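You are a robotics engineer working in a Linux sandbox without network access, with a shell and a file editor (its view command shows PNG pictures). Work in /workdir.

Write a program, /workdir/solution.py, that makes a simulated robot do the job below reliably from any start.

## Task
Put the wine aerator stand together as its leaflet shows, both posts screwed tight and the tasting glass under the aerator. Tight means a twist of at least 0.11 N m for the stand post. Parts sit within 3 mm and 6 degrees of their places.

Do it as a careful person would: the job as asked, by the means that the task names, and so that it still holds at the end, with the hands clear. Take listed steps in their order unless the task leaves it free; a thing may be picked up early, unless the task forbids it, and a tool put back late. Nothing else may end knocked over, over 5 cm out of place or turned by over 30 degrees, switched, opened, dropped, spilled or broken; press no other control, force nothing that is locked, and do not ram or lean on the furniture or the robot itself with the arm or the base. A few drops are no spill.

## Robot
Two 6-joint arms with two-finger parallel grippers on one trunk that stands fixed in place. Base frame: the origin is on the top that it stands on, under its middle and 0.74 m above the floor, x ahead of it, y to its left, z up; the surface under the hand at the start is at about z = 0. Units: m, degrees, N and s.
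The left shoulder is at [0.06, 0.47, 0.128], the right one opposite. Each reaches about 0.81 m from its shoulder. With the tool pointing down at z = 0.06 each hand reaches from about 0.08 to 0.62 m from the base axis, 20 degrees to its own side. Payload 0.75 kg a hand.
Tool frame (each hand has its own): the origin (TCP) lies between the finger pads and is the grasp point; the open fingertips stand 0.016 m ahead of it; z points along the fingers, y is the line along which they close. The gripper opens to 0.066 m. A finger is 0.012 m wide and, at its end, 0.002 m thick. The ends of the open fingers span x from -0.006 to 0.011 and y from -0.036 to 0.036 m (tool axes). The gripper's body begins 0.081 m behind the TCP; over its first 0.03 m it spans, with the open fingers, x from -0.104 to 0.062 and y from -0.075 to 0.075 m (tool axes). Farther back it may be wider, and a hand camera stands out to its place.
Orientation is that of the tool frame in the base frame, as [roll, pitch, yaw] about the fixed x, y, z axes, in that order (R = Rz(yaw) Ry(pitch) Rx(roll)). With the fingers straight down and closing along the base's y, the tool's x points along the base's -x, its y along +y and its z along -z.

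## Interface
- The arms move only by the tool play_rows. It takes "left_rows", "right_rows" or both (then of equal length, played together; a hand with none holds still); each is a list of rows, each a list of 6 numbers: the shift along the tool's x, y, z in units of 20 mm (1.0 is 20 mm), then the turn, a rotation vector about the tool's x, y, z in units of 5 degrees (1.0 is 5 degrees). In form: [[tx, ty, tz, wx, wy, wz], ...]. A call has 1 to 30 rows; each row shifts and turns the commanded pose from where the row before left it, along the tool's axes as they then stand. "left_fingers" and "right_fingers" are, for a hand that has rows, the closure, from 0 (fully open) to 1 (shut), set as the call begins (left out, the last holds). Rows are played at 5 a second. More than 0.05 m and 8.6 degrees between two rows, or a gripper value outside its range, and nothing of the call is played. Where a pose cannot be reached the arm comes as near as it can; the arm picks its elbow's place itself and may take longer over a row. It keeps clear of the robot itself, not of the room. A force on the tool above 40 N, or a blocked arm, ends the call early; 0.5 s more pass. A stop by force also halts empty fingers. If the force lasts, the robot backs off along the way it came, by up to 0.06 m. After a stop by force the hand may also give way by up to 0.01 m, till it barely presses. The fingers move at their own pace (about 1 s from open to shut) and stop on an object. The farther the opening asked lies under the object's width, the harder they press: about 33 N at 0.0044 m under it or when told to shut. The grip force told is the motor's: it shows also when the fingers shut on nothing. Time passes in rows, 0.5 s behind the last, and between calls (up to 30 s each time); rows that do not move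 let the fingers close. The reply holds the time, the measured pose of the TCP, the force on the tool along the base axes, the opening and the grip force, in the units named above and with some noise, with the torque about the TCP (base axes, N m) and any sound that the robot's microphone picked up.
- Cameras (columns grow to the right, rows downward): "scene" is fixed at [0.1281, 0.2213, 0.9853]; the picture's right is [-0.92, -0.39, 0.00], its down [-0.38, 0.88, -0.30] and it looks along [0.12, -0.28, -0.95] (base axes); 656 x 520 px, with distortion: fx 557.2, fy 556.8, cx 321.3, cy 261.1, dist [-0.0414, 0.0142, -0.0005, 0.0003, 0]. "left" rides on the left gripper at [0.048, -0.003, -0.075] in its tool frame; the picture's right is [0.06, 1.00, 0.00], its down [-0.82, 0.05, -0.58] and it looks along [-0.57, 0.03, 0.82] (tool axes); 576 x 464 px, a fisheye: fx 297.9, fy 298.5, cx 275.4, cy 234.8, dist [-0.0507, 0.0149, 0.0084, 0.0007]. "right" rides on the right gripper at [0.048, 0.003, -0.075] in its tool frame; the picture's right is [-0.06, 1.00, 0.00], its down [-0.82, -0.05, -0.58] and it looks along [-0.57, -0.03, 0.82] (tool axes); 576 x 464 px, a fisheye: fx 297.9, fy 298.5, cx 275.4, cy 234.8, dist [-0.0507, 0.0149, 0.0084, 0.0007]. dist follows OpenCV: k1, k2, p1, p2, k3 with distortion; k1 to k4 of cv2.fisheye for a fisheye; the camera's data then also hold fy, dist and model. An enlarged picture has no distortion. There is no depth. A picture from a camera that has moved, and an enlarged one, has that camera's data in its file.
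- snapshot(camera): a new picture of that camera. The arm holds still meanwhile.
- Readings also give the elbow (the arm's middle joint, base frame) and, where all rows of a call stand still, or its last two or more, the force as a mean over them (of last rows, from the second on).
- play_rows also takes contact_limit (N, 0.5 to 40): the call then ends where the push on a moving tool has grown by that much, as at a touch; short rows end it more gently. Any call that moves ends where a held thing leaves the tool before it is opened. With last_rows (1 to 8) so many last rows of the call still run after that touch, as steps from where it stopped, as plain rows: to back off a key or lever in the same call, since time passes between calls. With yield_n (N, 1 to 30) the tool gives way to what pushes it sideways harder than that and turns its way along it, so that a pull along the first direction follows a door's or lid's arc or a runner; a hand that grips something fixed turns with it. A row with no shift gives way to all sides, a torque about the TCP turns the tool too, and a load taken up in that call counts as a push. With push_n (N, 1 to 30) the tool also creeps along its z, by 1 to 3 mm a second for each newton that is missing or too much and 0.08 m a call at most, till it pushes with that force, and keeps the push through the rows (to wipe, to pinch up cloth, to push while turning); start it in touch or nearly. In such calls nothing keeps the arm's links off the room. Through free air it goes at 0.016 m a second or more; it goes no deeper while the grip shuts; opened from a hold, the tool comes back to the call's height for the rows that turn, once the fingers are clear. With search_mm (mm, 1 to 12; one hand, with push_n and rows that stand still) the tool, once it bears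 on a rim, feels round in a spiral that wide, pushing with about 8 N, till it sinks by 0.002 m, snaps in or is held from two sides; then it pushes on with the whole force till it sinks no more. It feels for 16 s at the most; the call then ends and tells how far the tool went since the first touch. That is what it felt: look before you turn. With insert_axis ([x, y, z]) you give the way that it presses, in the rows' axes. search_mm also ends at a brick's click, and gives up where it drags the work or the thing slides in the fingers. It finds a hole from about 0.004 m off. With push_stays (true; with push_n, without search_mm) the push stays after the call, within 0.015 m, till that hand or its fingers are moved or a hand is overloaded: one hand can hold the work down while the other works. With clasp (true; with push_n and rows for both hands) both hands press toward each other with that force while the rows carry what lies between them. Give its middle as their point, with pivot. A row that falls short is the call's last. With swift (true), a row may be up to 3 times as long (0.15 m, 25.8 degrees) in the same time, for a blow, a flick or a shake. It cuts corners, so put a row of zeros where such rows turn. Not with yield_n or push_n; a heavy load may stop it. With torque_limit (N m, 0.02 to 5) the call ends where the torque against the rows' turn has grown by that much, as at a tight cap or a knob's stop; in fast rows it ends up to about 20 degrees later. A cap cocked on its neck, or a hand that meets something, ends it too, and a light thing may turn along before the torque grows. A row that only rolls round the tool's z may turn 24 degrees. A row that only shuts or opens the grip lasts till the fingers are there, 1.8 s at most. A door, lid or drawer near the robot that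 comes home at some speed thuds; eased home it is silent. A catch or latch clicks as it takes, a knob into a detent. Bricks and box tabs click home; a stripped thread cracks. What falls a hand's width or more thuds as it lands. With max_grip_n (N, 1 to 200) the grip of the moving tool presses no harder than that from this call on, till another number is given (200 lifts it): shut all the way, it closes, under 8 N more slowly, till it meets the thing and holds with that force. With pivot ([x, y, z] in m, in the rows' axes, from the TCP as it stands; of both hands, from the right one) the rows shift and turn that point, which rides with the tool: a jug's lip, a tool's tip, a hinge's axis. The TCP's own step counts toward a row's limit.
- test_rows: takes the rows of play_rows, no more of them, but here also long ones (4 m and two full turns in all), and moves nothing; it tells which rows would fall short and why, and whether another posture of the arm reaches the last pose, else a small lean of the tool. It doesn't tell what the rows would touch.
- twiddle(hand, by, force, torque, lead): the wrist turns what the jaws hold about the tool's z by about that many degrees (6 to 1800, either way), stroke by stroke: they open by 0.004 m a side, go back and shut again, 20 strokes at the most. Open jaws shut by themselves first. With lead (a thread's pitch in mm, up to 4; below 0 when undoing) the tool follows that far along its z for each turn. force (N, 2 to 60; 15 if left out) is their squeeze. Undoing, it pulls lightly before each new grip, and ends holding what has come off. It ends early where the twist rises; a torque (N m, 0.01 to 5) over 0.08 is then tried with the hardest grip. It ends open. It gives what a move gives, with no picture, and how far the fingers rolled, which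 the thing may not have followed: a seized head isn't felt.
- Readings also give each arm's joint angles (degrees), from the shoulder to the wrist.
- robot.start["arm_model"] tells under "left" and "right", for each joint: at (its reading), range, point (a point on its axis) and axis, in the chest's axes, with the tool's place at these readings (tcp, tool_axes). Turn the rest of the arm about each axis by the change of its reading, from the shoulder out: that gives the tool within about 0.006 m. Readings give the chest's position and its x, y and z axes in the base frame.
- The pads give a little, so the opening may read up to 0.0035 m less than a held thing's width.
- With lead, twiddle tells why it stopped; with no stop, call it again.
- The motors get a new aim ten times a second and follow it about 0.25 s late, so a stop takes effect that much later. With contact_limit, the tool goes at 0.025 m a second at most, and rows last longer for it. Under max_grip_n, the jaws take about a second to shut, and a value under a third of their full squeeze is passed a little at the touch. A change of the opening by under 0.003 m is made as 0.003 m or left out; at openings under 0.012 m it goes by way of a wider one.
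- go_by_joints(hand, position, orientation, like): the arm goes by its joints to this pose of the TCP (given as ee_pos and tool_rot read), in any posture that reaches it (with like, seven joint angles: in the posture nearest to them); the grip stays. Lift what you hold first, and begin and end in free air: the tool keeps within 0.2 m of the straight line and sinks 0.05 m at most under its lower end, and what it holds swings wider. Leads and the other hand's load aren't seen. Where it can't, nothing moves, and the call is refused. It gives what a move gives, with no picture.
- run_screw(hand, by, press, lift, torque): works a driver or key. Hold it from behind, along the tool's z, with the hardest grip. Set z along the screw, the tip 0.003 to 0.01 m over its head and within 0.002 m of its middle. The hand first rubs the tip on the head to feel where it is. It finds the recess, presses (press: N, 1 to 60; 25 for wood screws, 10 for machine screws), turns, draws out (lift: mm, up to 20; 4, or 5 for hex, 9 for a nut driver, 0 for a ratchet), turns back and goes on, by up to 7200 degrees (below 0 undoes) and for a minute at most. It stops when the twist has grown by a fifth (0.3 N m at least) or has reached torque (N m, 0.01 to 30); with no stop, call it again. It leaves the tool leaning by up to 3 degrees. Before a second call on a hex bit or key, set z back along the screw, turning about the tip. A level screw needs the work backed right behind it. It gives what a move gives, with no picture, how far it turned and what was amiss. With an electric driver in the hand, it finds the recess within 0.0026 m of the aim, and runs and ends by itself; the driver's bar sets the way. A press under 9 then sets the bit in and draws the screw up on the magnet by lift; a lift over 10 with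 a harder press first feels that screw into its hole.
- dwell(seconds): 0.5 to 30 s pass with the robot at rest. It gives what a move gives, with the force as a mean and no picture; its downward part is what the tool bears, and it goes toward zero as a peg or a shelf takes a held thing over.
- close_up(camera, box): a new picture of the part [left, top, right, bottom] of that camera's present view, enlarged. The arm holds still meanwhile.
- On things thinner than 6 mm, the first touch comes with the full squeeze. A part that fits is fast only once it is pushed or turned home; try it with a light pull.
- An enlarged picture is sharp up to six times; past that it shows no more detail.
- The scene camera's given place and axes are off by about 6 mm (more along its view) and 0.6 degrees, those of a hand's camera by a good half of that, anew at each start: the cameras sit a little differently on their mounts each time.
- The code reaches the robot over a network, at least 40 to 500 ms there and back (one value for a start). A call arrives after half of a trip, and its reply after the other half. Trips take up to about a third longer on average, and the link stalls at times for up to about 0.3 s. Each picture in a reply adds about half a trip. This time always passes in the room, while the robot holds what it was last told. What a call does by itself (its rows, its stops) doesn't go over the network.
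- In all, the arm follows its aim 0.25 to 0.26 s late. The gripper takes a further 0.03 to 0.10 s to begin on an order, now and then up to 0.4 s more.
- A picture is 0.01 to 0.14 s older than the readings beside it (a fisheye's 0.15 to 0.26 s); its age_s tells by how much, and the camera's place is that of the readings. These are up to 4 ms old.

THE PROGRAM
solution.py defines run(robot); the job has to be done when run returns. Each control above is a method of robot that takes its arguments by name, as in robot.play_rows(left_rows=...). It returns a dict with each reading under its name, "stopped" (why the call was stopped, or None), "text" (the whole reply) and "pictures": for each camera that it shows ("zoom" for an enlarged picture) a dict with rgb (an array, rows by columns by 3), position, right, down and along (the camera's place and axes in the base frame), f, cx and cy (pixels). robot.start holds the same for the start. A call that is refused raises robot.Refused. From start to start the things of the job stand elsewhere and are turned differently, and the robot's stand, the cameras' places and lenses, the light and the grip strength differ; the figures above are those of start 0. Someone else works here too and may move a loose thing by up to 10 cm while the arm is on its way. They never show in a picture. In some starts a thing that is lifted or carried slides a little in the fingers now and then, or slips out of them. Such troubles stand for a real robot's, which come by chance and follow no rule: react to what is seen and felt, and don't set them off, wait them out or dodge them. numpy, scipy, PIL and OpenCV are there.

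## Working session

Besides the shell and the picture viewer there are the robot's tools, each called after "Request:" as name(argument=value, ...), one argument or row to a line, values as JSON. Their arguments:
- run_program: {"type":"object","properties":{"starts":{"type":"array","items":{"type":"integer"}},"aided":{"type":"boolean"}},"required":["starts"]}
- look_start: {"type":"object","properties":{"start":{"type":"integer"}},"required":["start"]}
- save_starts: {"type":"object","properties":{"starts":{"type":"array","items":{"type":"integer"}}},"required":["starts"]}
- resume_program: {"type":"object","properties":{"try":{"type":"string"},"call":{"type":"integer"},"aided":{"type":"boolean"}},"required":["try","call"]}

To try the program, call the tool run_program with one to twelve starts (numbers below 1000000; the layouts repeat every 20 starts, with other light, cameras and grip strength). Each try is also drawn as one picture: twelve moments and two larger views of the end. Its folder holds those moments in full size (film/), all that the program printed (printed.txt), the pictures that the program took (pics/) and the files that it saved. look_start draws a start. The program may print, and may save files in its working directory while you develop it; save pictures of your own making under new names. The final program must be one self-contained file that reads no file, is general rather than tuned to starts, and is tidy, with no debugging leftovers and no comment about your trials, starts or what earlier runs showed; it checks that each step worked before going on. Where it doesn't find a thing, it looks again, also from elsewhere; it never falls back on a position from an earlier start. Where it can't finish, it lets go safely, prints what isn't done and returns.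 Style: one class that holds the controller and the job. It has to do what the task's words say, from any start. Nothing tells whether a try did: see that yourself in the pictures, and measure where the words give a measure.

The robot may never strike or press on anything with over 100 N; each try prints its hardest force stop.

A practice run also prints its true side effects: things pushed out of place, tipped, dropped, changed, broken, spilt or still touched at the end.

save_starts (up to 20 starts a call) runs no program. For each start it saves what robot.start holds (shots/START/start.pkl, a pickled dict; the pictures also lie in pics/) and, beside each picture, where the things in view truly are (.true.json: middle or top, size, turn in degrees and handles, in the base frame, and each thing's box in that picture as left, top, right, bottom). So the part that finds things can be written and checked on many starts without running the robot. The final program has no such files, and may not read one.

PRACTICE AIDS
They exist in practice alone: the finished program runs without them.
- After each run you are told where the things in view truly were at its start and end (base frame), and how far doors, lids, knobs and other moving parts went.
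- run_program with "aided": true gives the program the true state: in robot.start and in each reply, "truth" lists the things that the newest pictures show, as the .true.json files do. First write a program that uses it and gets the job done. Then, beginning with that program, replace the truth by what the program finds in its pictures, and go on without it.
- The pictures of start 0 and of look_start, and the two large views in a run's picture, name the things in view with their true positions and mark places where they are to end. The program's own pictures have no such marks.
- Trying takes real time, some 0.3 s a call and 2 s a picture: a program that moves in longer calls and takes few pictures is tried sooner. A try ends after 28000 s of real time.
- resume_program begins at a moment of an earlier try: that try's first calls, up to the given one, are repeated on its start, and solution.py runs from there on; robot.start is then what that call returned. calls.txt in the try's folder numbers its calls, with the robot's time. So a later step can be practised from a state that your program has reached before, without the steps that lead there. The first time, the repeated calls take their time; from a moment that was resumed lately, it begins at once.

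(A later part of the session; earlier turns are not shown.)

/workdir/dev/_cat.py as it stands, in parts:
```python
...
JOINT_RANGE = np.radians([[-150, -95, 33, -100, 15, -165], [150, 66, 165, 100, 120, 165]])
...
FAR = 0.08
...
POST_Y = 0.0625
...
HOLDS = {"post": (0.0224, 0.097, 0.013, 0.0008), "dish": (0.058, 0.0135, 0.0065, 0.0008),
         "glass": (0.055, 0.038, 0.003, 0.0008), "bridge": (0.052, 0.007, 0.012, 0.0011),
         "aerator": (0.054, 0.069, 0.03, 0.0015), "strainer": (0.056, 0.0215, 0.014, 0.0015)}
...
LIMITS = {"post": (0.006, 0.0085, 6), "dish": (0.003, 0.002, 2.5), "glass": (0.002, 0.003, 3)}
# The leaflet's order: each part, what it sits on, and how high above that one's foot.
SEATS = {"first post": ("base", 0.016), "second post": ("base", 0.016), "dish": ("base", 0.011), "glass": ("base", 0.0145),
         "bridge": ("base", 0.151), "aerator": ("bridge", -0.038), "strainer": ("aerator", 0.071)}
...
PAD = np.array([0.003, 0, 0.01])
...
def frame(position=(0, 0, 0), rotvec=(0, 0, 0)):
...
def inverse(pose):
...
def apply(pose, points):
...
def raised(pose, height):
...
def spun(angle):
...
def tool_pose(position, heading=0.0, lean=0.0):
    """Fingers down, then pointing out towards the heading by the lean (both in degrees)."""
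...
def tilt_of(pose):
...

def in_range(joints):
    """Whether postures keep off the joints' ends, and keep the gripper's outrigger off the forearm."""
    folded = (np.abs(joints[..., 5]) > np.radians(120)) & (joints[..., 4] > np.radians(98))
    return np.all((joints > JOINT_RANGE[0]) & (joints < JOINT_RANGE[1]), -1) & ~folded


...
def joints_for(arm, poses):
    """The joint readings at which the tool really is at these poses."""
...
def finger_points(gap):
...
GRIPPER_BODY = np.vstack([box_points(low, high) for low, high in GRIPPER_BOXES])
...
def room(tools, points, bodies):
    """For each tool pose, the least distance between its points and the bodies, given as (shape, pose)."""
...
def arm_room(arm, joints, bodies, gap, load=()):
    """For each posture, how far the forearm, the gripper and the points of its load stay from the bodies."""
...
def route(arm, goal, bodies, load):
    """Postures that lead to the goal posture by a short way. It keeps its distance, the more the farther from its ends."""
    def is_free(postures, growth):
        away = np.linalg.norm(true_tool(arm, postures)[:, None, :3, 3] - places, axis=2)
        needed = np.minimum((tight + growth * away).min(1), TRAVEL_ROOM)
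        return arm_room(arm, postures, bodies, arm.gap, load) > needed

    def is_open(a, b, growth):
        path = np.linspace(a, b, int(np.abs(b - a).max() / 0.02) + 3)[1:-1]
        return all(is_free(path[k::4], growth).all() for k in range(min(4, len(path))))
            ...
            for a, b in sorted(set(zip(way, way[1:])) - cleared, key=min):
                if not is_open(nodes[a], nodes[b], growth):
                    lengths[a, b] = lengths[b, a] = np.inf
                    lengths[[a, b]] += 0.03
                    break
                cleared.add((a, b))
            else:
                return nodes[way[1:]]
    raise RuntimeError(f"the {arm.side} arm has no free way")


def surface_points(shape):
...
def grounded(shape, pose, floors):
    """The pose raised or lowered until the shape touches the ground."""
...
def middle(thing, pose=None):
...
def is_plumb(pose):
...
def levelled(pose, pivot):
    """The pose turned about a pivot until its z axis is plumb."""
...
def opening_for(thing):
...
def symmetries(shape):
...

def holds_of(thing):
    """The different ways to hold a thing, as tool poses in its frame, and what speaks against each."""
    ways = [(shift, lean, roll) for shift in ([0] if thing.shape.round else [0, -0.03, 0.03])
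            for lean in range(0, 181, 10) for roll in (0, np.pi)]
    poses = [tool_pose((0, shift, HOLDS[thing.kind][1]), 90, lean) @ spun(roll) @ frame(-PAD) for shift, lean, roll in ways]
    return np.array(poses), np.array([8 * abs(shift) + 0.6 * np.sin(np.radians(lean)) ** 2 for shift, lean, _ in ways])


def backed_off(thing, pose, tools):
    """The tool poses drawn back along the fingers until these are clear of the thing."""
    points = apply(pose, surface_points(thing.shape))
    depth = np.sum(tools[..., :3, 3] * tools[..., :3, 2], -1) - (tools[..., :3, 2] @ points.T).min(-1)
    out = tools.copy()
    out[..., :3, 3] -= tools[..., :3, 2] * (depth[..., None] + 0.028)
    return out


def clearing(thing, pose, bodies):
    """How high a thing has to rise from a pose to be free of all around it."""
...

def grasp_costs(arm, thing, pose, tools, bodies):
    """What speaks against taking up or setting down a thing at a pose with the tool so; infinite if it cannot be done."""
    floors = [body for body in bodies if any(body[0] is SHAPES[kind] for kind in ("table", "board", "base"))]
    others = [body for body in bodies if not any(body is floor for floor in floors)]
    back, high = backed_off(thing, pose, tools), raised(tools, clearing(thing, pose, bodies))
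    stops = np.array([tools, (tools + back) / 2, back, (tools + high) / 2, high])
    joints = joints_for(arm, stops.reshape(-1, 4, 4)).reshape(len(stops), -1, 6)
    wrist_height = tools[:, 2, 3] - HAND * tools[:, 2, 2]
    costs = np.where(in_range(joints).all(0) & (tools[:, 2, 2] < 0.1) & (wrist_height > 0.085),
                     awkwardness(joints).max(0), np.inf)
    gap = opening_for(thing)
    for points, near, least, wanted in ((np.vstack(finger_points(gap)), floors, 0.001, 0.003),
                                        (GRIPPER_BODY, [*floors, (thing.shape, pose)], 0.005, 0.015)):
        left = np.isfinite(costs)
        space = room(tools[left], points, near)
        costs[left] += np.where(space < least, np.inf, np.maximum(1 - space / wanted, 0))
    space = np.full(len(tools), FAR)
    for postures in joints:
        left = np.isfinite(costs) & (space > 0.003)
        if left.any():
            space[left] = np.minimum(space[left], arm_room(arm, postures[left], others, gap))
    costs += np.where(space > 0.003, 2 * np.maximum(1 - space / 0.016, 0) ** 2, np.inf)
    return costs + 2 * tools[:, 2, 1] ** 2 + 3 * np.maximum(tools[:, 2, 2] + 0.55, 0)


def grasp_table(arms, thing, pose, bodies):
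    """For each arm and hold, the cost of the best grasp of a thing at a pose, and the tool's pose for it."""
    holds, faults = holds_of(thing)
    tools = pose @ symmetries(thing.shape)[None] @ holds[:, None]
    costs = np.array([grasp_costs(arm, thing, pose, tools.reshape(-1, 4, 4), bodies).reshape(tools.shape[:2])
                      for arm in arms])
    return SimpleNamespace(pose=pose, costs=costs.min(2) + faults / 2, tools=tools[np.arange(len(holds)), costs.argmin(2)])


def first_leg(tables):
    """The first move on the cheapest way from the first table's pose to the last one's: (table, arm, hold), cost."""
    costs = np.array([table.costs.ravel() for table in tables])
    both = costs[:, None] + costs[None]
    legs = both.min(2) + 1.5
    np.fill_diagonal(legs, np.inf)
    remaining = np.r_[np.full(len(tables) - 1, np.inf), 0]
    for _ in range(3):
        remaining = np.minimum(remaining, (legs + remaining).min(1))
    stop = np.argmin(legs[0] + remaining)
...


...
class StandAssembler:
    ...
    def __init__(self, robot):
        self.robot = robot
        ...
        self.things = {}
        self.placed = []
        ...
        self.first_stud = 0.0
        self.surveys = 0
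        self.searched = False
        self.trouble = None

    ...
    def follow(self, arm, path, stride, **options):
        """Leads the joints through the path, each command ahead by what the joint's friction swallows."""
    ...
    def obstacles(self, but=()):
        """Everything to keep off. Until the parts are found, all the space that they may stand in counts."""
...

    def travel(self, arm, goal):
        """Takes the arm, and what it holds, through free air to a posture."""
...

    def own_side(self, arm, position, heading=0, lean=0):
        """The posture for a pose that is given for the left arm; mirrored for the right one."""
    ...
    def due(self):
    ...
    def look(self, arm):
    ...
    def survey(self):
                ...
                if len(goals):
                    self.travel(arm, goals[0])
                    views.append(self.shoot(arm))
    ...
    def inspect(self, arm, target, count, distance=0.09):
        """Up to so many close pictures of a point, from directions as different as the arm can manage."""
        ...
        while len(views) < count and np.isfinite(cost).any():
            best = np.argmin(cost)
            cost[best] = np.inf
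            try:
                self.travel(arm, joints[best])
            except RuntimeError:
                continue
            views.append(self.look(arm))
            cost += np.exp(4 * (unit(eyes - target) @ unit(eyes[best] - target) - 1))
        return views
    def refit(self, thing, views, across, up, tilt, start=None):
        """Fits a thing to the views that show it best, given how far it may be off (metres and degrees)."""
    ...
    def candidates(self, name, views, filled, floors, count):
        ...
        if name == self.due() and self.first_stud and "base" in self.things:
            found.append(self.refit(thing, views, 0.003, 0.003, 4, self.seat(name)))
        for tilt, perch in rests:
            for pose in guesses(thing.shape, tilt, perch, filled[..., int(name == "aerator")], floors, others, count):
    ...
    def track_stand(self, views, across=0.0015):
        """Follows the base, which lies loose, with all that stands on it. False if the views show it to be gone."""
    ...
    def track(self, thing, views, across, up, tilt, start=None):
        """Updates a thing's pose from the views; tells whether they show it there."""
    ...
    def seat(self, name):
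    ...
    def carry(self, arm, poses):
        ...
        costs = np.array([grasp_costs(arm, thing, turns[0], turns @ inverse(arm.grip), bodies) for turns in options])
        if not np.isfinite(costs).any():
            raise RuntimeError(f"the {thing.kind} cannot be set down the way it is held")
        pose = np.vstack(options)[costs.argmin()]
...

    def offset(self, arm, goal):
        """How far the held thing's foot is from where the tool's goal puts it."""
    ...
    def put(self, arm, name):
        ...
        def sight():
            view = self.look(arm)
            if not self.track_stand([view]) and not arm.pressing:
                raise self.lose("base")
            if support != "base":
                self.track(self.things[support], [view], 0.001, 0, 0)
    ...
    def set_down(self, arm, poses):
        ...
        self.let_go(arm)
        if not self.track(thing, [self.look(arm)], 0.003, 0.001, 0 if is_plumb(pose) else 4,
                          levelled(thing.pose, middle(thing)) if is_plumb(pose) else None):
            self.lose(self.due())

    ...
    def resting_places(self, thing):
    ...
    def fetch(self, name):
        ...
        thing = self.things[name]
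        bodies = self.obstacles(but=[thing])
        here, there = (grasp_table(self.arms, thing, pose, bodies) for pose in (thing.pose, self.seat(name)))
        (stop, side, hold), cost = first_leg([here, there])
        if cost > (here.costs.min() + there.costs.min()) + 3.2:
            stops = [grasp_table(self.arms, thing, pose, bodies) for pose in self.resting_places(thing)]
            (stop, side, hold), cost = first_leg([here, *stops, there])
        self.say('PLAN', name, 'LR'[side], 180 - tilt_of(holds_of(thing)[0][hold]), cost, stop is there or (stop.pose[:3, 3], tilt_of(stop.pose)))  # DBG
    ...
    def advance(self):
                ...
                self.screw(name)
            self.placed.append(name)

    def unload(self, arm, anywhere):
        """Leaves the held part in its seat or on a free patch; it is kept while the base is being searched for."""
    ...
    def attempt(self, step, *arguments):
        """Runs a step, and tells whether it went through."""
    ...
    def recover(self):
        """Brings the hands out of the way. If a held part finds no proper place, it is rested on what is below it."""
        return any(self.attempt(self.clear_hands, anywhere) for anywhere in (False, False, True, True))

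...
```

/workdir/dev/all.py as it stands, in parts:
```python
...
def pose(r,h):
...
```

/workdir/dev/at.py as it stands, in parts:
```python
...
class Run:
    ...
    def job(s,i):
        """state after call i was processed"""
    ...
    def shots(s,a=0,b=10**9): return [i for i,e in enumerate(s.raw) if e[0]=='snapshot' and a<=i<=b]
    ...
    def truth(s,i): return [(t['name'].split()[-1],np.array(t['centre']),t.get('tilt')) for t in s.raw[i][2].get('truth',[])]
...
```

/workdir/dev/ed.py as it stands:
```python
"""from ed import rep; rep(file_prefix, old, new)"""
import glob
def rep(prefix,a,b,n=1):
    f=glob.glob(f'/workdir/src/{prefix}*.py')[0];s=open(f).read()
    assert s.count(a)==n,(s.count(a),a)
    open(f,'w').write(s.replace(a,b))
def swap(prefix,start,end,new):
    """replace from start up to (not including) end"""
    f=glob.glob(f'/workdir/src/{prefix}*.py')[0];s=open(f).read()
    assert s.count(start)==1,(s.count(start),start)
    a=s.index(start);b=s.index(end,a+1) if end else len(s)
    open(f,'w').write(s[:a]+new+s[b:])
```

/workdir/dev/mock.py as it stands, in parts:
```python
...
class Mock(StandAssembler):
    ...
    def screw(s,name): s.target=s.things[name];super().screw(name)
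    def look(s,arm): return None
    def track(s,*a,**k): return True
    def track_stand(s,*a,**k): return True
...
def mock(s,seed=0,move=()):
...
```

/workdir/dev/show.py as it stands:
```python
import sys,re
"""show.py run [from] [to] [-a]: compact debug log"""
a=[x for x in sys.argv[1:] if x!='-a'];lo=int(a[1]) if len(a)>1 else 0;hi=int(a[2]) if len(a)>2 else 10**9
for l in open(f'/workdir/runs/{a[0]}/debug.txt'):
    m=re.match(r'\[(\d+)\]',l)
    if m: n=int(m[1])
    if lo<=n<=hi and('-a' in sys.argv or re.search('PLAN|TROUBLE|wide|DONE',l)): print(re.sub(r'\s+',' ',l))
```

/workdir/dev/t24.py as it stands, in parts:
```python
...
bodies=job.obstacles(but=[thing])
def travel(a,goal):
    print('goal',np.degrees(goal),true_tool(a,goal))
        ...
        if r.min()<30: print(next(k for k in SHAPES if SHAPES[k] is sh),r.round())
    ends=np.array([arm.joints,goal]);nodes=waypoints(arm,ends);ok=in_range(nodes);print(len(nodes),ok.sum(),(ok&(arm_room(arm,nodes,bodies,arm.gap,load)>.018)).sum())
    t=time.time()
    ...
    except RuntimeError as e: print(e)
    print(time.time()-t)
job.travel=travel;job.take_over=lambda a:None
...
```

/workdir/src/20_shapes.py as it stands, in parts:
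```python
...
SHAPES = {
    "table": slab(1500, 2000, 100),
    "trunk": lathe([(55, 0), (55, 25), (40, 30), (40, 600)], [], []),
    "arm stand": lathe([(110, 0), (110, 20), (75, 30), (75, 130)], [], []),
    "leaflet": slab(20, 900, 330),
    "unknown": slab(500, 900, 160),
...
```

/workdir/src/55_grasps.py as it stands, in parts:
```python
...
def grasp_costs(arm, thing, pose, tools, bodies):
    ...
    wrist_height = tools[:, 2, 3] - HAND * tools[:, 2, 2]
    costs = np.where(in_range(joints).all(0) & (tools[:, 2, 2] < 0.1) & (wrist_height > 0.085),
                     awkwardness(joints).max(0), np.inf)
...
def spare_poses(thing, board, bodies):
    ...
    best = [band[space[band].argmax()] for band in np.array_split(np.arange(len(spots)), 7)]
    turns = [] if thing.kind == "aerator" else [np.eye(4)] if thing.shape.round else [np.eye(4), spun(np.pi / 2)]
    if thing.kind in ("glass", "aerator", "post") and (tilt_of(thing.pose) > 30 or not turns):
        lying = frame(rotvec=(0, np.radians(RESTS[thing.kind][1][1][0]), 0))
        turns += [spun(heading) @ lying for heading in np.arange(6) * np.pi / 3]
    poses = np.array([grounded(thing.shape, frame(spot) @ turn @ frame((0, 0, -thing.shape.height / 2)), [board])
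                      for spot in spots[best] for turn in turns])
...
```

```bash
cd /workdir/dev && cat > t26.py <<'EOF'
from at import *
R=Run(sys.argv[1]);job=R.job(int(sys.argv[2]));arm=next(a for a in job.arms if a.held);thing=arm.held;name=job.due()
bodies=job.obstacles(but=[thing]);pose=job.seat(name);tools=pose@symmetries(thing.shape)@inverse(arm.grip)
floors = [body for body in bodies if any(body[0] is SHAPES[kind] for kind in ("table", "board", "base"))]
others = [body for body in bodies if not any(body is floor for floor in floors)]
back, high = backed_off(thing, pose, tools), raised(tools, clearing(thing, pose, bodies))
stops = np.array([tools, (tools + back) / 2, back, (tools + high) / 2, high])
joints = joints_for(arm, stops.reshape(-1, 4, 4)).reshape(len(stops), -1, 6);ok=in_range(joints).all(0);gap=opening_for(thing)
for k in np.where(ok)[0][::int(sys.argv[3])]:
    print(k,np.degrees(joints[0,k]).round(),room(tools[k:k+1],np.vstack(finger_points(gap)),floors)*1e3,room(tools[k:k+1],GRIPPER_BODY,[*floors,(thing.shape,pose)])*1e3,arm_room(arm,joints[:,k],others,gap)*1e3)
EOF
OMP_NUM_THREADS=1 python3 t26.py 023_start24 400 1 | head -30; OMP_NUM_THREADS=1 python3 t26.py 023_start39 330 6 | head
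```

```text
2 [-47.  54.  47. -53.  87. 103.] [26.69] [42.36] [0.   0.   1.94 0.   0.  ]
3 [-47.  50.  55. -55.  81. 103.] [26.69] [42.36] [-0.  0.  0. -0. -0.]
4 [-47.  47.  61. -56.  75. 103.] [26.69] [42.08] [-0. -0.  0. -0. -0.]
5 [-47.  44.  67. -57.  69. 102.] [26.69] [41.27] [-0.  0.  0. -0. -0.]
6 [-47.  41.  72. -59.  64. 102.] [26.69] [41.25] [-0.  0. -0. -0.  0.]
7 [-48.  39.  77. -61.  58. 101.] [26.69] [41.25] [-0. -0. -0. -0. -0.]
8 [-48.  36.  81. -63.  53. 100.] [26.69] [41.25] [0. 0. 0. 0. 0.]
9 [-49.  34.  85. -65.  48.  99.] [26.69] [41.26] [0.   3.03 2.72 0.   0.  ]
10 [-50.  32.  89. -67.  43.  97.] [26.69] [41.49] [0.   2.34 8.03 0.   0.  ]
11 [-51.  30.  92. -69.  37.  96.] [26.69] [41.86] [ 0.    0.72 13.5   0.    0.  ]
12 [-52.  29.  95. -72.  32.  95.] [26.69] [42.23] [-0.    0.   18.94  0.    0.  ]
13 [-54.  28.  97. -74.  27.  93.] [26.69] [42.36] [ 0.    1.   23.03  0.    0.  ]
14 [-55.  26.  99. -76.  21.  91.] [26.69] [42.21] [ 0.    0.   17.63  0.    0.  ]
15 [-57.  26. 101. -77.  16.  89.] [26.69] [41.82] [ 0.    1.16 12.19  0.    0.  ]
22 [-70.  26.  99.  71.  20. -89.] [26.69] [42.29] [-0.  0. -0. -0. -0.]
23 [-71.  27.  98.  69.  25. -91.] [26.69] [42.36] [0. 0. 0. 0. 0.]
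24 [-73.  29.  95.  67.  30. -93.] [26.69] [42.36] [-0.    0.    2.87 -0.   -0.  ]
25 [-74.  30.  93.  65.  36. -94.] [26.69] [42.36] [0.   0.   8.22 0.   0.  ]
26 [-75.  32.  90.  62.  41. -96.] [26.69] [42.36] [ 0.  0. 13.  0.  0.]
27 [-76.  34.  86.  60.  46. -97.] [26.69] [42.36] [ 0.    3.03 17.88  0.    0.  ]
28 [-77.  36.  82.  58.  52. -98.] [26.69] [42.36] [-0.    4.2  14.76 -0.   -0.  ]
29 [-78.  38.  78.  56.  57. -99.] [26.69] [42.36] [ 0.    3.13 12.38  0.    0.  ]
30 [ -78.   41.   73.   54.   62. -100.] [26.69] [42.36] [ 1.06  3.16 11.65  1.28  1.28]
31 [ -78.   43.   68.   52.   68. -101.] [26.69] [42.36] [ 2.5   5.24 11.84  4.    4.  ]
32 [ -79.   46.   62.   51.   73. -101.] [26.69] [42.36] [ 0.19  7.46 13.21  0.19  0.19]
33 [ -79.   50.   56.   50.   79. -102.] [26.69] [42.36] [-0.    5.47 15.47 -0.   -0.  ]
34 [ -79.   54.   48.   48.   85. -102.] [26.69] [42.36] [ 0.    0.   11.85  0.    0.  ]
0 [-59.  43.  59.  -5.  80.  24.] [0.38] [79.13] [ 0.  0. -0.  0.  0.]
6 [-59.  43.  59.  -5.  80.  -6.] [0.38] [79.13] [2.12 1.91 1.69 2.12 2.12]
12 [-58.  43.  59.  -5.  79. -35.] [0.38] [79.13] [ 0. -0. -0.  0.  0.]
18 [-58.  42.  61.  -6.  78. -65.] [0.38] [79.13] [-0. -0. -0. -0. -0.]
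24 [-58.  42.  62.  -6.  77. -95.] [0.38] [79.13] [0. 0. 0. 0. 0.]
30 [ -58.   41.   63.   -5.   76. -125.] [0.38] [79.13] [-0.    0.    0.5   0.38  0.38]
36 [ -59.   41.   64.   -5.   76. -156.] [0.38] [79.13] [ 0. -0. -0.  0.  0.]
48 [-59.  41.  63.  -4.  76. 144.] [0.38] [79.13] [ 0. -0. -0.  0.  0.]
54 [-59.  42.  62.  -4.  77. 113.] [0.38] [79.13] [-0. -0. -0. -0. -0.]
60 [-59.  42.  60.  -4.  79.  83.] [0.38] [79.13] [0. 0. 0. 0. 0.]
```

```bash
cd /workdir/dev && python3 - <<'EOF'
from ed import *
rep('40','''    raise RuntimeError(f"the {arm.side} arm has no free way")
''','''    return None
''')
rep('40','''    """Postures that lead to the goal posture by a short way. It keeps its distance, the more the farther from its ends."""''',
'''    """The postures of a short way to the goal posture, or None. It keeps its distance, the more the farther from its ends."""''')
swap('60','    def travel(self, arm, goal):','    def own_side','''    def travel(self, arm, *goals):
        """Takes the arm, and what it holds, through free air to the first posture that it can get to; returns its index."""
        load = [apply(arm.grip, surface_points(arm.held.shape))] if arm.held else []
        for index, goal in enumerate(goals):
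            way = route(arm, goal, self.obstacles(but=[arm.held]), load)
            if way is not None:
                for posture in way:
                    self.follow(arm, [posture], 0.025 if arm.held else 0.04)
                return index
        raise RuntimeError(f"the {arm.side} arm has no free way")

''')
rep('60','self.travel(arm, goals[0])','self.travel(arm, *goals)')
rep('60','''            best = np.argmin(cost)
            cost[best] = np.inf
            try:
                self.travel(arm, joints[best])
            except RuntimeError:
                continue
            views.append(self.look(arm))
''','''            order = cheapest(cost, 6)
            best = order[self.travel(arm, *joints[order])]
            views.append(self.look(arm))
            cost[best] = np.inf
''')
rep('55','''def grasp_costs(arm, thing, pose, tools, bodies):
    """What speaks against taking up or setting down a thing at a pose with the tool so; infinite if it cannot be done."""
''','''def cheapest(costs, count):
    """The indices of the lowest finite costs."""
    return np.argsort(costs)[:min(count, np.isfinite(costs).sum())]


def grasp_costs(arm, thing, pose, tools, bodies, reserve=0.0):
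    """What speaks against taking up or setting down a thing at a pose with the tool so; infinite if it cannot be done."""
''')
rep('55','floors, 0.001, 0.003),','floors, -0.001, 0.003),')
rep('55','(thing.shape, pose)], 0.005, 0.015)):','(thing.shape, pose)], 0.003, 0.015)):')
rep('55','np.where(space < least, np.inf','np.where(space < least + reserve, np.inf')
rep('55','''    space = np.full(len(tools), FAR)
    for postures in joints:
        left = np.isfinite(costs) & (space > 0.003)
''','''    space, least = np.full(len(tools), FAR), 0.0015 + reserve
    for postures in joints:
        left = np.isfinite(costs) & (space > least)
''')
rep('55','costs += np.where(space > 0.003, 2','costs += np.where(space > least, 2')
swap('55','def grasp_table(','def first_leg','''def grasp_table(arms, thing, pose, bodies, unrest):
    """For each arm and hold, the cost of the best grasp of a thing at a pose, and the tool's pose for it.

    Unrest shuffles the costs, so that a plan that keeps failing gives way to another.
    """
    holds, faults = holds_of(thing)
    tools = pose @ symmetries(thing.shape)[None] @ holds[:, None]
    costs = np.array([grasp_costs(arm, thing, pose, tools.reshape(-1, 4, 4), bodies, 0.002).reshape(tools.shape[:2])
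                      for arm in arms])
    rng = np.random.default_rng([unrest, *np.int32(np.abs(pose[:3, 3]) * 100)])
    shuffle = unrest * (rng.uniform(0, 0.3, (len(arms), 1)) + rng.uniform(0, 0.2, costs.shape[:2]))
    return SimpleNamespace(pose=pose, costs=costs.min(2) + faults / 2 + shuffle,
                           tools=tools[np.arange(len(holds)), costs.argmin(2)])


''')
rep('55','''    return np.array(poses), np.array([8 * abs(shift) + 0.6 * np.sin(np.radians(lean)) ** 2 for shift, lean, _ in ways])
''','''    sideways = 2.0 if thing.kind == "glass" else 0.6
    return np.array(poses), np.array([8 * abs(shift) + sideways * np.sin(np.radians(lean)) ** 2 for shift, lean, _ in ways])
''')
rep('55','''    """The different ways to hold a thing, as tool poses in its frame, and what speaks against each."""''',
'''    """The ways to hold a thing, as tool poses in its frame, and what speaks against each. Glass is best seen from above."""''')
rep('60','''        bodies = self.obstacles(but=[thing])
        here, there = (grasp_table(self.arms, thing, pose, bodies) for pose in (thing.pose, self.seat(name)))
''','''        bodies, unrest = self.obstacles(but=[thing]), int(np.clip(self.setbacks - 1, 0, 4))
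        here, there = (grasp_table(self.arms, thing, pose, bodies, unrest) for pose in (thing.pose, self.seat(name)))
''')
rep('60','''        if cost > (here.costs.min() + there.costs.min()) + 3.2:
            stops = [grasp_table(self.arms, thing, pose, bodies) for pose in self.resting_places(thing)]
''','''        if unrest or cost > here.costs.min() + there.costs.min() + 3.2:
            stops = [grasp_table(self.arms, thing, pose, bodies, unrest) for pose in self.resting_places(thing)]
''')
rep('60','''        self.surveys = 0
''','''        self.surveys = 0
        self.setbacks = 0
''')
rep('60','''            self.placed.append(name)
''','''            self.placed.append(name)
            self.setbacks = 0
''')
rep('60','''        return any(self.attempt(self.clear_hands, anywhere) for''','''        self.setbacks += 1
        return any(self.attempt(self.clear_hands, anywhere) for''')
swap('60','        if not np.isfinite(costs).any():\n            raise RuntimeError(f"the {thing.kind} cannot be set','    def offset','''        choices = [options[index][costs[index].argmin()] for index in cheapest(costs.min(1), 4)]
        if not choices:
            raise RuntimeError(f"the {thing.kind} cannot be set down the way it is held")
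        above = [raised(pose @ inverse(arm.grip), clearing(thing, pose, bodies)) for pose in choices]
        return choices[self.travel(arm, *joints_for(arm, np.array(above)))]

''')
rep('60','''        if not self.track(thing, [self.look(arm)], 0.003, 0.001, 0 if is_plumb(pose) else 4,
                          levelled(thing.pose, middle(thing)) if is_plumb(pose) else None):
''','''        expected = frame((middle(thing) - middle(thing, pose)) * (1, 1, 0)) @ pose
        if not self.track(thing, [self.look(arm)], 0.003, 0.001, 0 if is_plumb(pose) else 4, expected):
''')
rep('60','''        view = self.look(arm)
        self.track_stand([view])
        if not self.track(self.things[name], [view], 0.0015, 0.0007, 1.5):
''','''        views = [self.look(arm)]
        if name == "glass":
            views += self.inspect(arm, middle(self.things[name]), 2, 0.11)
        self.track_stand(views)
        if not self.track(self.things[name], views, 0.0015, 0.0007, 1.5):
''')
EOF
sed -i 's/nodes=waypoints(arm,ends);/nodes=waypoints(arm,ends,150);/; s/def travel(a,goal):/def travel(a,goal,*g):/; s/    print(time.time()-t)/    print(time.time()-t);return 0/' t24.py; OMP_NUM_THREADS=1 python3 t24.py | tail -7; (OMP_NUM_THREADS=1 python3 t18.py 023_start36 023_start24 023_start21 022_start13 | cut -c1-200 > /tmp/a.txt & OMP_NUM_THREADS=1 python3 t18.py 021_start1 021_start16 022_start9 021_start0 | cut -c1-200 > /tmp/b.txt; wait); cat /tmp/a.txt /tmp/b.txt | grep -v "stand"
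```

```text
post [45. 45. 45. 45. 45. 45. 45. 45. 45. 45. 35. 11. -0.  0. 20.]
dish [45. 45. 45. 45. 45. 45. 45. 45. 45. 19.  0. -0.  6. 45. 45.]
194 193 145
[[61.25  7.36 82.99  2.51 44.67  8.29]
 [82.29 21.12 75.07 -0.66 36.73 -4.55]
 [80.34 33.78 72.71 -1.78 40.46  0.17]]
2.671147108078003
   held pos:0.52/142/1.00 dis:0.49/139/1.00 gla:0.00/116/1.05
  
     424 held glass False 0.00/133 0.00/133 [ 0.18 -1.12  0.13] true [ 5.  8. 19.]
   held pos:0.46/152/1.00 dis:0.51/137/1.00 gla:0.31/113/1.71 bri:0.44/162/1.00 aer:0.60/129/1.00 str:0.50/168/1.00
  
     437 held glass True 0.31/125 0.54/116 [-4.36  5.33  0.3 ] true [ 1. -5.  0.]
   held pos:0.53/143/1.00 dis:0.63/129/1.00 gla:0.54/112/1.01 bri:0.46/161/1.02 aer:0.60/142/1.00 str:0.45/150/1.00
  
   held pos:0.51/147/1.00 dis:0.56/140/1.03 gla:0.47/129/1.01 bri:0.46/160/1.00 aer:0.62/133/1.00 str:0.67/154/1.00
  
   held pos:0.55/144/1.00 dis:0.57/142/1.00 gla:0.26/127/1.57 bri:0.43/166/1.02 aer:0.63/135/1.00 str:0.45/149/1.00
  
     387 held glass True 0.30/154 0.48/154 [ 5.7   2.46 -0.83] true [-2.  0. -1.]
   held pos:0.48/144/1.00 dis:0.58/140/1.00 gla:0.36/89/1.07 bri:0.42/162/1.00 aer:0.54/136/1.00
  
   held pos:0.43/145/1.00 dis:0.46/124/1.02 gla:0.41/121/1.00 bri:0.43/156/1.01 aer:0.59/138/1.00 str:0.58/153/1.00
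  
   held pos:0.56/144/1.00 dis:0.57/140/1.00 gla:0.48/105/1.02 bri:0.46/161/1.00 aer:0.56/142/1.01 str:0.43/150/1.00
  
```

```bash
cd /workdir/dev && python3 show.py 023_start29 565 700 -a | cut -c1-170 | grep -v "SEAT first\|SEAT second\|lower\|line" | head -30; python3 - <<'EOF'
from at import *
R=Run('023_start29')
for i in R.shots(565,680):
    t=[(c,ti) for k,c,ti in R.truth(i) if k=='strainer']
    if t and i%3==0: print(i,t[0][0]*1e3,t[0][1],end=' | ')
EOF
OMP_NUM_THREADS=1 python3 at.py 023_start29 617 665 | tail -1
```

```text
[565] track strainer 0.68 189 [-0.33 -0.07 0.16 0. 0. 0. ] 
[567] at grasp [-0.57 -0.57 0.59 -0.32 -0.2 0.25] 
[568] gap 0.0548 
[571] held 0.63 157 0.63 157 [-0.13 -0.05 0.16 0.1 -0.08 -0.04] [-0.14 -0.05 0.17 0.1 -0.09 -0.04] 
[572] TROUBLE the right arm was stopped: stopped in row 6 (right hand): the held thing left the tool; the commanded pose is now the measured one 
[614] stand 0.57 7673 [ 0.07 0.15 0. 0. 0. -0.01] 
[614] track aerator 0.58 654 [ 0.08 0.07 -0.22 0. 0. 0. ] 
[614] SEAT aerator [-0.03 -0.24 0.56] 0.3 -4.95 
[614] track block 0.74 750 [ 0.11 0.27 -0.13 -0. -0. -0.18] 
[614] SEAT strainer [ 1.18 -0.42 -12.02] 0.45 0.0036 
[614] PLAN strainer L 20.0 3.12 True 
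[618] track strainer 0.21 185 [-1.81 -0.6 -0.08 0. 0. 0. ] 
[618] TROUBLE the strainer is not where it should be 
[659] stand 0.56 7643 [-0.01 0.03 0. 0. 0. -0.02] 
[659] track aerator 0.59 940 [-0.07 -0.17 0.03 0. 0. 0. ] 
[659] SEAT aerator [-0.11 -0.41 0.6 ] 0.3 -4.95 
[659] track block 0.77 652 [-0.09 0.02 -0.01 0. 0. 0.18] 
[659] SEAT strainer [ -48.88 -315.49 -181.79] 0.45 3.68 
[659] PLAN strainer R 20.0 2.35 True 
[663] track strainer 0.7 189 [-0.17 -0.15 0.24 0. 0. 0. ] 
[669] at grasp [-0.42 -0.79 -0.83 0.23 0.06 0.01] 
[670] gap 0.054 
[673] held 0.64 149 0.64 149 [ 0.14 -0.05 -0.12 0.14 -0.13 -0.05] [ 0.15 -0.05 -0.14 0.14 -0.12 -0.05] 
[677] stand 0.54 236 [-0.48 -0.45 0. -0. -0. 0.22] 
[677] track aerator 0.6 123 [0.01 0. 0. 0. 0. 0. ] 
[677] held 0.65 149 0.65 149 [ 0.1 -0.01 -0.07 0.05 0.07 -0.02] [ 0.1 -0.01 -0.08 0.05 0.07 -0.02] 
[680] stand 0.52 230 [ 0.01 -0.14 0. 0. 0. -0.06] 
[680] track aerator 0.59 121 [-0.02 -0. 0. 0. 0. 0. ] 
[680] held 0.65 149 0.65 149 [ 0.01 -0. -0.01 0. 0. -0. ] [ 0.01 -0. -0.01 0. 0. -0. ] 
[697] stand 0.47 200 [ 0.25 -0.06 0. -0. -0. 0.04] 
570 [ 191. -321.   54.] 0 | 597 [ 203. -314.   23.] 0 | 600 [ 203. -314.   23.] 0 | 603 [ 203. -314.   23.] 0 | 606 [ 203. -314.   23.] 0 | 609 [ 203. -314.   23.] 0 | 612 [ 203. -314.   23.] 0 | 642 [ 203. -314.   23.] 0 | 645 [ 203. -314.   23.] 0 | 648 [ 203. -314.   23.] 0 | 651 [ 203. -314.   23.] 0 | 654 [ 203. -314.   23.] 0 | 657 [ 203. -314.   23.] 0 | 672 [ 200. -316.   54.] 1 | 662 [('post', array([0.27, 0.06, 0.1 ]), 0), ('post', array([ 0.27, -0.07,  0.1 ]), 0), ('base', array([ 0.27, -0.  ,  0.02]), 0)]
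```

```bash
cd /workdir/dev && python3 - <<'EOF'
from ed import *
rep('60','''            found.append(self.refit(thing, views, 0.003, 0.003, 4, self.seat(name)))
''','''            seated = self.refit(thing, views, 0.003, 0.003, 4, self.seat(name))
            found += [seated] * bool(seated.pose[2, 3] > self.seat(name)[2, 3] - 0.004)
''')
EOF
python3 events.py $(cd ../runs; ls -d 021_start* 022_start* 023_start*) | grep -B1 "MOVED\|STOP\|OFF\|SOUND" | grep -v '^--' | cut -c1-130
```

```text
021_start1
   [387] OFF [('left', 'glass')] [-5.  0. -5.]
021_start11
   [368-373] MOVED glass [ 3. 62.  0.]
021_start12
   [425] STOP [('right', 'dish')] row 9 (right hand): the held thing left the tool; z=0.181
021_start16
   [404] STOP [] row 2 (right hand): the force on the tool passed  z=0.036
021_start5
   [51] OFF [('left', 'first post')] [-12.   6. -15.]
   [181-193] MOVED base [ 11. 215.  90.]
   [193] OFF [('left', 'first post')] [ 20. -17.  56.]
   [193-200] MOVED base [-21.  58. -90.]
   [248-252] MOVED base [-13.   5.   0.]
021_start9
   [748] STOP [('right', 'aerator')] row 13 (right hand): the held thing left the tool z=0.153
   [1259] OFF [('right', 'aerator')] [ 1. 11. 12.]
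022_start13
   [481] STOP [('right', 'bridge')] row 9 (right hand): the held thing left the tool; z=0.072
   [619] STOP [('right', 'strainer')] row 8 (right hand): the held thing left the tool; z=0.078
022_start15
   [421-427] MOVED glass [51. -3.  0.]
023_start21
   [501] STOP [('right', 'aerator')] row 13 (right hand): the held thing left the tool z=0.293
023_start29
   [512-525] MOVED strainer [ -4. -55.   0.]
   [571] STOP [('right', 'strainer')] row 6 (right hand): the held thing left the tool; z=0.103
023_start33
   [352-358] MOVED glass [35. 43.  0.]
023_start36
   [317-325] MOVED dish [-16.  70.   0.]
   [420] OFF [('right', 'glass')] [13.  4. 19.]
   [424] OFF [('right', 'glass')] [ 5.  8. 18.]
   [641] STOP [('right', 'glass')] row 8 (right hand): the held thing left the tool; z=0.070
   [970] STOP [('right', 'bridge')] row 10 (right hand): the held thing left the tool z=0.147
```

```bash
cd /workdir/dev && cat mock.py
```

```text
"""mock.py first step [noise]: kinematic dry run of the job on the layouts"""
from t11 import *
import traceback
class Mock(StandAssembler):
    log=None
    def say(s,*a):
        if a[0]=='PLAN': s.log.append(f"{a[1][:3]} {a[2]}{a[3]:.0f}"+('' if a[5] is True else f' via {a[5][0][:2]}/{a[5][1]:.0f}')+f' {a[4]-1.5:.1f}')
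        if a[0]=='TROUBLE': s.log.append(f'!!{a[1]}');s.bad+=1
        if s.bad>2: raise KeyboardInterrupt
    def play(s,arm,rows,**o): return {'stopped':None}
    def follow(s,arm,path,stride,**o):
        fine=np.vstack([np.linspace(a,b,max(2,int(np.abs(a-b).max()/.02)+2)) for a,b in zip([arm.joints,*path],path)])
        near=[t for t in s.things.values() if t is not arm.held and t is not s.target]
        bod=[(sh,t.pose@pl) for t in near for sh,pl in t.members if t.kind not in('board','base')]
        r=arm_room(arm,fine,bod,arm.gap).min()
        if r<.002 and s.target.kind!='strainer': s.log.append(f'(touch {r*1e3:.0f})')
        if not in_range(fine).all(): s.log.append(f'(range {np.degrees(fine[~in_range(fine)][-1]).round()})')
        arm.joints=np.array(path[-1])
    def set_gap(s,arm,gap,**o):
        arm.gap=gap or HOLDS[s.target.kind][0]-.0015
    def pick(s,arm,name,tool): s.target=s.things[name];super().pick(arm,name,tool)
    def screw(s,name): s.target=s.things[name];super().screw(name)
    def look(s,arm): return None
    def track(s,*a,**k): return True
    def track_stand(s,*a,**k): return True
    def track_held(s,arm,view):
        if s.noise and not getattr(arm.held,'slid',0):
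            arm.held.slid=1;arm.grip=displaced(arm.grip,np.r_[s.rng.normal(size=3)*(.001,0,.001),0,s.rng.normal()*.025,0],PAD)
        s.bodies();return True
    def twist(s,arm,d,sink): arm.joints=arm.joints+np.radians([0,0,0,0,0,d]);return .1
    def stroke(s,arm,end,f): arm.joints=np.r_[arm.joints[:5],end];return True
    def lower(s,arm,goal): s.slide(arm,goal)
    def take_stock(s): pass
    def look_again(s): s.things.update(s.all)
def mock(s,seed=0,move=()):
    w=world(s);job=Mock(SimpleNamespace(start=w.robot.start,Refused=OSError));job.things=w.things;job.all=dict(w.things);job.holders=[(t.shape,t.pose) for t in w.things.values() if t.kind in('post','bridge')];job.log=[];job.bad=0;job.target=None
    job.noise=seed>0;rng=job.rng=np.random.default_rng(seed*100+s)
    for arm in job.arms:
        if seed: arm.errors=rng.normal(size=(5,6))*ERROR_SIZES*[[.5],[.8],[.5],[0],[0]]
        arm.joints=job.own_side(arm,PARKED)
    for n in move:
        th=job.things[n]
        for _ in range(99):
            a=rng.uniform(0,6.3);P=grounded(th.shape,frame(np.r_[np.cos(a),np.sin(a),0]*rng.uniform(.04,.1))@th.pose,[job.things['board']])
            if abs(P[2,3]-th.pose[2,3])<.001 and room(P[None],surface_points(th.shape),[b for b in job.obstacles(but=[th]) if b[0] is not SHAPES['board'] and b[0] is not SHAPES['table']])[0]>.012: th.pose=P;break
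    return job
if __name__=='__main__':
  import builtins
  seed=int(sys.argv[3]) if len(sys.argv)>3 else 0
  for s in (range(int(sys.argv[1]),20,int(sys.argv[2])) if ',' not in sys.argv[1] else map(int,sys.argv[1].strip(',').split(','))):
    job=mock(s,seed,('dish','glass','aerator','strainer') if seed>=10 else ());t0=time.time()
    try:
        for _ in range(32):
            if not job.due() or not (job.attempt(job.advance) or job.recover()): break
        job.check_stand();job.recover()
    except KeyboardInterrupt: pass
    except Exception as e: job.log.append('CRASH '+traceback.format_exc()[-300:])
    print(f"{s:2} {time.time()-t0:.0f}s {'ok' if len(job.placed)==7 else 'FAIL'}",' | '.join(job.log),flush=True)
```

```bash
cd /workdir/dev && cat > mock2.py <<'EOF'
"""mock2.py name:tilt ... : can the planner finish a part that fell at a random place with this tilt?"""
from mock import *
N=int(sys.argv[1]);verbose='-v' in sys.argv
for a in [x for x in sys.argv[2:] if x!='-v']:
    name,tilt=a.split(':');tilt=float(tilt);name=name.replace('_',' ');good=0;legs=[]
    for k in range(N):
        s=(7*k+3)%20;job=mock(s,1+k);rng=job.rng;job.first_stud=-POST_Y
        for n in SEATS:
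            if n==name: break
            job.things[n].pose=job.seat(n);job.placed.append(n)
        th=job.things[name];a0,a1=th.pose[:3,3],job.seat(name)[:3,3]
        for _ in range(999):
            p=a0+rng.uniform(0,1)*(a1-a0)+rng.normal(size=3)*.05
            P=grounded(th.shape,frame(p)@spun(rng.uniform(0,6.3))@frame(rotvec=(0,np.radians(tilt),0))@frame((0,0,-th.shape.height/2)),[job.things['board']])
            if room(P[None],surface_points(th.shape),[b for b in job.obstacles(but=[th]) if b[0] is not SHAPES['board'] and b[0] is not SHAPES['table']])[0]>.002: th.pose=P;break
        m=middle(th);t0=time.time()
        try:
            for _ in range(8):
                if name in job.placed or not (job.attempt(job.advance) or job.recover()): break
        except KeyboardInterrupt: pass
        good+=name in job.placed
        if verbose or name not in job.placed: print(f"   {s:2} {m} {time.time()-t0:.0f}s {'ok' if name in job.placed else 'FAIL'}",' | '.join(job.log)[:170],flush=True)
        else: legs.append(len(job.log))
    print(a,good,'/',N,legs,flush=True)
EOF
(OMP_NUM_THREADS=1 timeout 570 python3 mock2.py 10 first_post:90 second_post:90 dish:0 glass:78 bridge:0 > /tmp/a.txt 2>&1 & OMP_NUM_THREADS=1 timeout 570 python3 mock2.py 10 aerator:68 aerator:180 strainer:0 strainer:50 glass:180 > /tmp/b.txt 2>&1; wait); cut -c1-200 /tmp/a.txt /tmp/b.txt
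```

```text
first_post:90 10 / 10 [1, 1, 2, 2, 1, 1, 2, 1, 1, 1]
second_post:90 10 / 10 [1, 1, 1, 1, 1, 1, 1, 5, 1, 1]
dish:0 10 / 10 [1, 2, 1, 2, 1, 1, 2, 1, 1, 1]
glass:78 10 / 10 [2, 1, 1, 1, 1, 1, 1, 2, 1, 1]
   10 [ 0.43 -0.08  0.02] 1s FAIL bri L0 via [ 0.43 -0.08]/0 inf | !!no hand can take the bridge to its place | bri L0 via [ 0.43 -0.08]/0 inf | !!no hand can take the bridge to its place | bri L0 via
   11 [ 0.42 -0.16  0.02] 2s FAIL bri R0 1.1 | !!the bridge cannot be set down the way it is held | bri L0 via [ 0.28 -0.32]/0 inf | !!no hand can take the bridge to its place | bri L0 via [ 0.28 -0.3
   18 [ 0.45 -0.3   0.02] 1s FAIL bri L0 via [ 0.45 -0.3 ]/0 inf | !!no hand can take the bridge to its place | bri L0 via [ 0.45 -0.3 ]/0 inf | !!no hand can take the bridge to its place | bri L0 via
    5 [ 0.41 -0.13  0.02] 1s FAIL bri L0 via [ 0.41 -0.13]/0 inf | !!no hand can take the bridge to its place | bri L0 via [ 0.41 -0.13]/0 inf | !!no hand can take the bridge to its place | bri L0 via
   12 [ 0.42 -0.18  0.02] 1s FAIL bri L0 via [ 0.42 -0.18]/0 inf | !!no hand can take the bridge to its place | bri L0 via [ 0.42 -0.18]/0 inf | !!no hand can take the bridge to its place | bri L0 via
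bridge:0 5 / 10 [1, 1, 1, 1, 1]
aerator:68 10 / 10 [1, 1, 1, 1, 1, 1, 1, 1, 1, 1]
   19 [ 0.21 -0.17  0.05] 14s FAIL aer R120 via [0.2  0.13]/68 3.6 | !!the aerator cannot be set down the way it is held | !!the aerator cannot be set down the way it is held | !!the aerator cannot be
aerator:180 9 / 10 [2, 2, 2, 2, 2, 2, 2, 2, 2]
strainer:0 10 / 10 [1, 1, 1, 1, 1, 1, 1, 1, 1, 1]
strainer:50 10 / 10 [1, 1, 1, 1, 1, 1, 1, 1, 1, 1]
glass:180 10 / 10 [3, 2, 2, 2, 2, 2, 2, 3, 2, 2]
```

```bash
cd /workdir/dev && python3 - <<'EOF'
from ed import *
swap('55','def holds_of(thing):','def backed_off','''def holds_of(thing):
    """The ways to hold a thing, as tool poses in its frame, and what speaks against each. Glass is best seen from above."""
    spots = [(0, 0)] if thing.shape.round else [(0, 0), (0, 0.002), (-0.03, 0.002), (0.03, 0.002)]
    ways = [(shift, lift, lean, roll) for shift, lift in spots for lean in range(0, 181, 10) for roll in (0, np.pi)]
    poses = [tool_pose((0, shift, HOLDS[thing.kind][1] + lift), 90, lean) @ spun(roll) @ frame(-PAD)
             for shift, lift, lean, roll in ways]
    shift, lift, lean, _ = np.transpose(ways)
    sideways = 2.0 if thing.kind == "glass" else 0.6
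    return np.array(poses), 8 * np.abs(shift) + 50 * lift + sideways * np.sin(np.radians(lean)) ** 2


''')
EOF
OMP_NUM_THREADS=1 timeout 570 python3 mock2.py 20 bridge:0 -v | cut -c1-200
```

```text
    3 [ 0.45 -0.08  0.02] 0s ok bri R0 0.5
   10 [ 0.43 -0.08  0.02] 1s ok bri R0 0.1
   17 [ 0.38 -0.23  0.02] 1s ok bri R0 0.6
    4 [ 0.4  -0.18  0.02] 1s ok bri R0 0.1
   11 [ 0.42 -0.16  0.02] 3s ok bri R0 0.6 | !!the bridge cannot be set down the way it is held | bri R10 0.6
   18 [ 0.45 -0.3   0.02] 0s ok bri R0 0.6
    5 [ 0.41 -0.13  0.02] 1s ok bri R0 0.5
   12 [ 0.42 -0.18  0.02] 1s ok bri R0 0.1
   19 [ 0.46 -0.1   0.02] 1s ok bri R0 0.6
    6 [ 0.41 -0.27  0.02] 0s ok bri R0 0.1
   13 [ 0.38 -0.25  0.02] 0s ok bri R0 0.6
    0 [ 0.43 -0.22  0.02] 1s ok bri R0 0.6
    7 [ 0.4  -0.18  0.02] 0s ok bri R0 0.6
   14 [ 0.42 -0.12  0.02] 0s ok bri R0 0.6
    1 [ 0.42 -0.04  0.02] 1s ok bri R0 0.7
    8 [ 0.41 -0.22  0.02] 0s ok bri R0 0.6
   15 [ 0.42 -0.22  0.02] 1s ok bri R20 0.9
    2 [ 0.36 -0.21  0.02] 0s ok bri R0 0.3
    9 [ 0.35 -0.12  0.02] 1s ok bri R0 0.6
   16 [ 0.4  -0.24  0.02] 0s ok bri R0 0.3
bridge:0 20 / 20 []
```

```bash
cd /workdir/dev && python3 - <<'EOF'
from ed import *
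rep('40','''def in_range(joints):''','''def in_range(joints, margin=0.0):''')
rep('40','''    folded = (np.abs(joints[..., 5]) > np.radians(120)) & (joints[..., 4] > np.radians(98))
    return np.all((joints > JOINT_RANGE[0]) & (joints < JOINT_RANGE[1]), -1) & ~folded''',
'''    folded = (np.abs(joints[..., 5]) + margin > np.radians(120)) & (joints[..., 4] + margin > np.radians(98))
    return np.all((joints - margin > JOINT_RANGE[0]) & (joints + margin < JOINT_RANGE[1]), -1) & ~folded''')
rep('55','np.where(in_range(joints).all(0) &','np.where(in_range(joints, 20 * reserve).all(0) &')
swap('55','''    turns = [] if thing.kind == "aerator"''','''    poses = np.array([grounded''','''    turns = [] if thing.kind == "aerator" else [np.eye(4)] if thing.shape.round else [np.eye(4), spun(np.pi / 2)]
    least, tilt = HALFWAY.get(thing.kind, (180, 0))
    if tilt_of(thing.pose) >= least:
        turns += [spun(heading) @ frame(rotvec=(0, np.radians(tilt), 0)) for heading in np.arange(6) * np.pi / 3]
''')
rep('00','''# The leaflet's order''','''# A part that is tilted by at least the first angle can be turned over by letting it go at the second.
HALFWAY = {"aerator": (0, 68), "glass": (30, 78), "post": (30, 90), "dish": (120, 65), "strainer": (120, 60)}
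# The leaflet's order''')
EOF
sed -i 's/HALFWAY.get(thing.kind, (180, 0))/HALFWAY.get(thing.kind, (np.inf, 0))/' ../src/55_grasps.py
(OMP_NUM_THREADS=1 timeout 570 python3 mock2.py 10 dish:180 -v > /tmp/a.txt 2>&1 & OMP_NUM_THREADS=1 timeout 570 python3 mock2.py 10 strainer:180 -v > /tmp/b.txt 2>&1; wait); cut -c1-200 /tmp/a.txt /tmp/b.txt
```

```text
    3 [0.26 0.14 0.02] 19s FAIL dis L0 via [0.26 0.14]/180 inf | !!no hand can take the dish to its place | dis L0 via [0.26 0.14]/180 inf | !!no hand can take the dish to its place | dis L0 via [0.26
   10 [0.22 0.1  0.02] 22s FAIL dis L0 via [0.22 0.1 ]/180 inf | !!no hand can take the dish to its place | dis L0 via [0.22 0.1 ]/180 inf | !!no hand can take the dish to its place | dis L0 via [0.22
   17 [ 0.22 -0.02  0.02] 20s FAIL dis L0 via [ 0.22 -0.02]/180 inf | !!no hand can take the dish to its place | dis L0 via [ 0.22 -0.02]/180 inf | !!no hand can take the dish to its place | dis L0 vi
    4 [0.34 0.11 0.02] 18s FAIL dis L0 via [0.34 0.11]/180 inf | !!no hand can take the dish to its place | dis L0 via [0.34 0.11]/180 inf | !!no hand can take the dish to its place | dis L0 via [0.34
   11 [0.22 0.12 0.02] 21s FAIL dis L0 via [0.22 0.12]/180 inf | !!no hand can take the dish to its place | dis L0 via [0.22 0.12]/180 inf | !!no hand can take the dish to its place | dis L0 via [0.22
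   18 [0.35 0.14 0.02] 18s FAIL dis L0 via [0.35 0.14]/180 inf | !!no hand can take the dish to its place | dis L0 via [0.35 0.14]/180 inf | !!no hand can take the dish to its place | dis L0 via [0.35
    5 [0.21 0.18 0.02] 18s FAIL dis L0 via [0.21 0.18]/180 inf | !!no hand can take the dish to its place | dis L0 via [0.21 0.18]/180 inf | !!no hand can take the dish to its place | dis L0 via [0.21
   12 [ 0.41 -0.04  0.02] 18s FAIL dis L0 via [ 0.41 -0.04]/180 inf | !!no hand can take the dish to its place | dis L0 via [ 0.41 -0.04]/180 inf | !!no hand can take the dish to its place | dis L0 vi
   19 [0.32 0.19 0.02] 17s FAIL dis L0 via [0.32 0.19]/180 inf | !!no hand can take the dish to its place | dis L0 via [0.32 0.19]/180 inf | !!no hand can take the dish to its place | dis L0 via [0.32
    6 [ 0.23 -0.14  0.02] 17s FAIL dis L0 via [ 0.23 -0.14]/180 inf | !!no hand can take the dish to its place | dis L0 via [ 0.23 -0.14]/180 inf | !!no hand can take the dish to its place | dis L0 vi
dish:180 0 / 10 []
    3 [ 0.18 -0.24  0.02] 22s FAIL str L0 via [ 0.18 -0.24]/180 inf | !!no hand can take the strainer to its place | str L0 via [ 0.18 -0.24]/180 inf | !!no hand can take the strainer to its place | s
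   10 [0.22 0.   0.02] 24s FAIL str L0 via [0.22 0.  ]/180 inf | !!no hand can take the strainer to its place | str L0 via [0.22 0.  ]/180 inf | !!no hand can take the strainer to its place | str L0 v
   17 [ 0.4  -0.26  0.02] 21s FAIL str L0 via [ 0.4  -0.26]/180 inf | !!no hand can take the strainer to its place | str L0 via [ 0.4  -0.26]/180 inf | !!no hand can take the strainer to its place | s
    4 [ 0.38 -0.18  0.02] 23s FAIL str L0 via [ 0.38 -0.18]/180 inf | !!no hand can take the strainer to its place | str L0 via [ 0.38 -0.18]/180 inf | !!no hand can take the strainer to its place | s
   11 [ 0.18 -0.1   0.02] 22s FAIL str L0 via [ 0.18 -0.1 ]/180 inf | !!no hand can take the strainer to its place | str L0 via [ 0.18 -0.1 ]/180 inf | !!no hand can take the strainer to its place | s
   18 [ 0.25 -0.31  0.02] 22s FAIL str L0 via [ 0.25 -0.31]/180 inf | !!no hand can take the strainer to its place | str L0 via [ 0.25 -0.31]/180 inf | !!no hand can take the strainer to its place | s
    5 [ 0.36 -0.14  0.02] 22s FAIL str L0 via [ 0.36 -0.14]/180 inf | !!no hand can take the strainer to its place | str L0 via [ 0.36 -0.14]/180 inf | !!no hand can take the strainer to its place | s
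   12 [ 0.37 -0.3   0.02] 20s FAIL str L0 via [ 0.37 -0.3 ]/180 inf | !!no hand can take the strainer to its place | str L0 via [ 0.37 -0.3 ]/180 inf | !!no hand can take the strainer to its place | s
   19 [ 0.23 -0.28  0.02] 19s FAIL str L0 via [ 0.23 -0.28]/180 inf | !!no hand can take the strainer to its place | str L0 via [ 0.23 -0.28]/180 inf | !!no hand can take the strainer to its place | s
    6 [ 0.17 -0.35  0.02] 54s FAIL str R150 via [ 0.17 -0.35]/180 inf | !!no hand can take the strainer to its place | str R150 via [ 0.17 -0.35]/180 inf | !!no hand can take the strainer to its place
strainer:180 0 / 10 []
```

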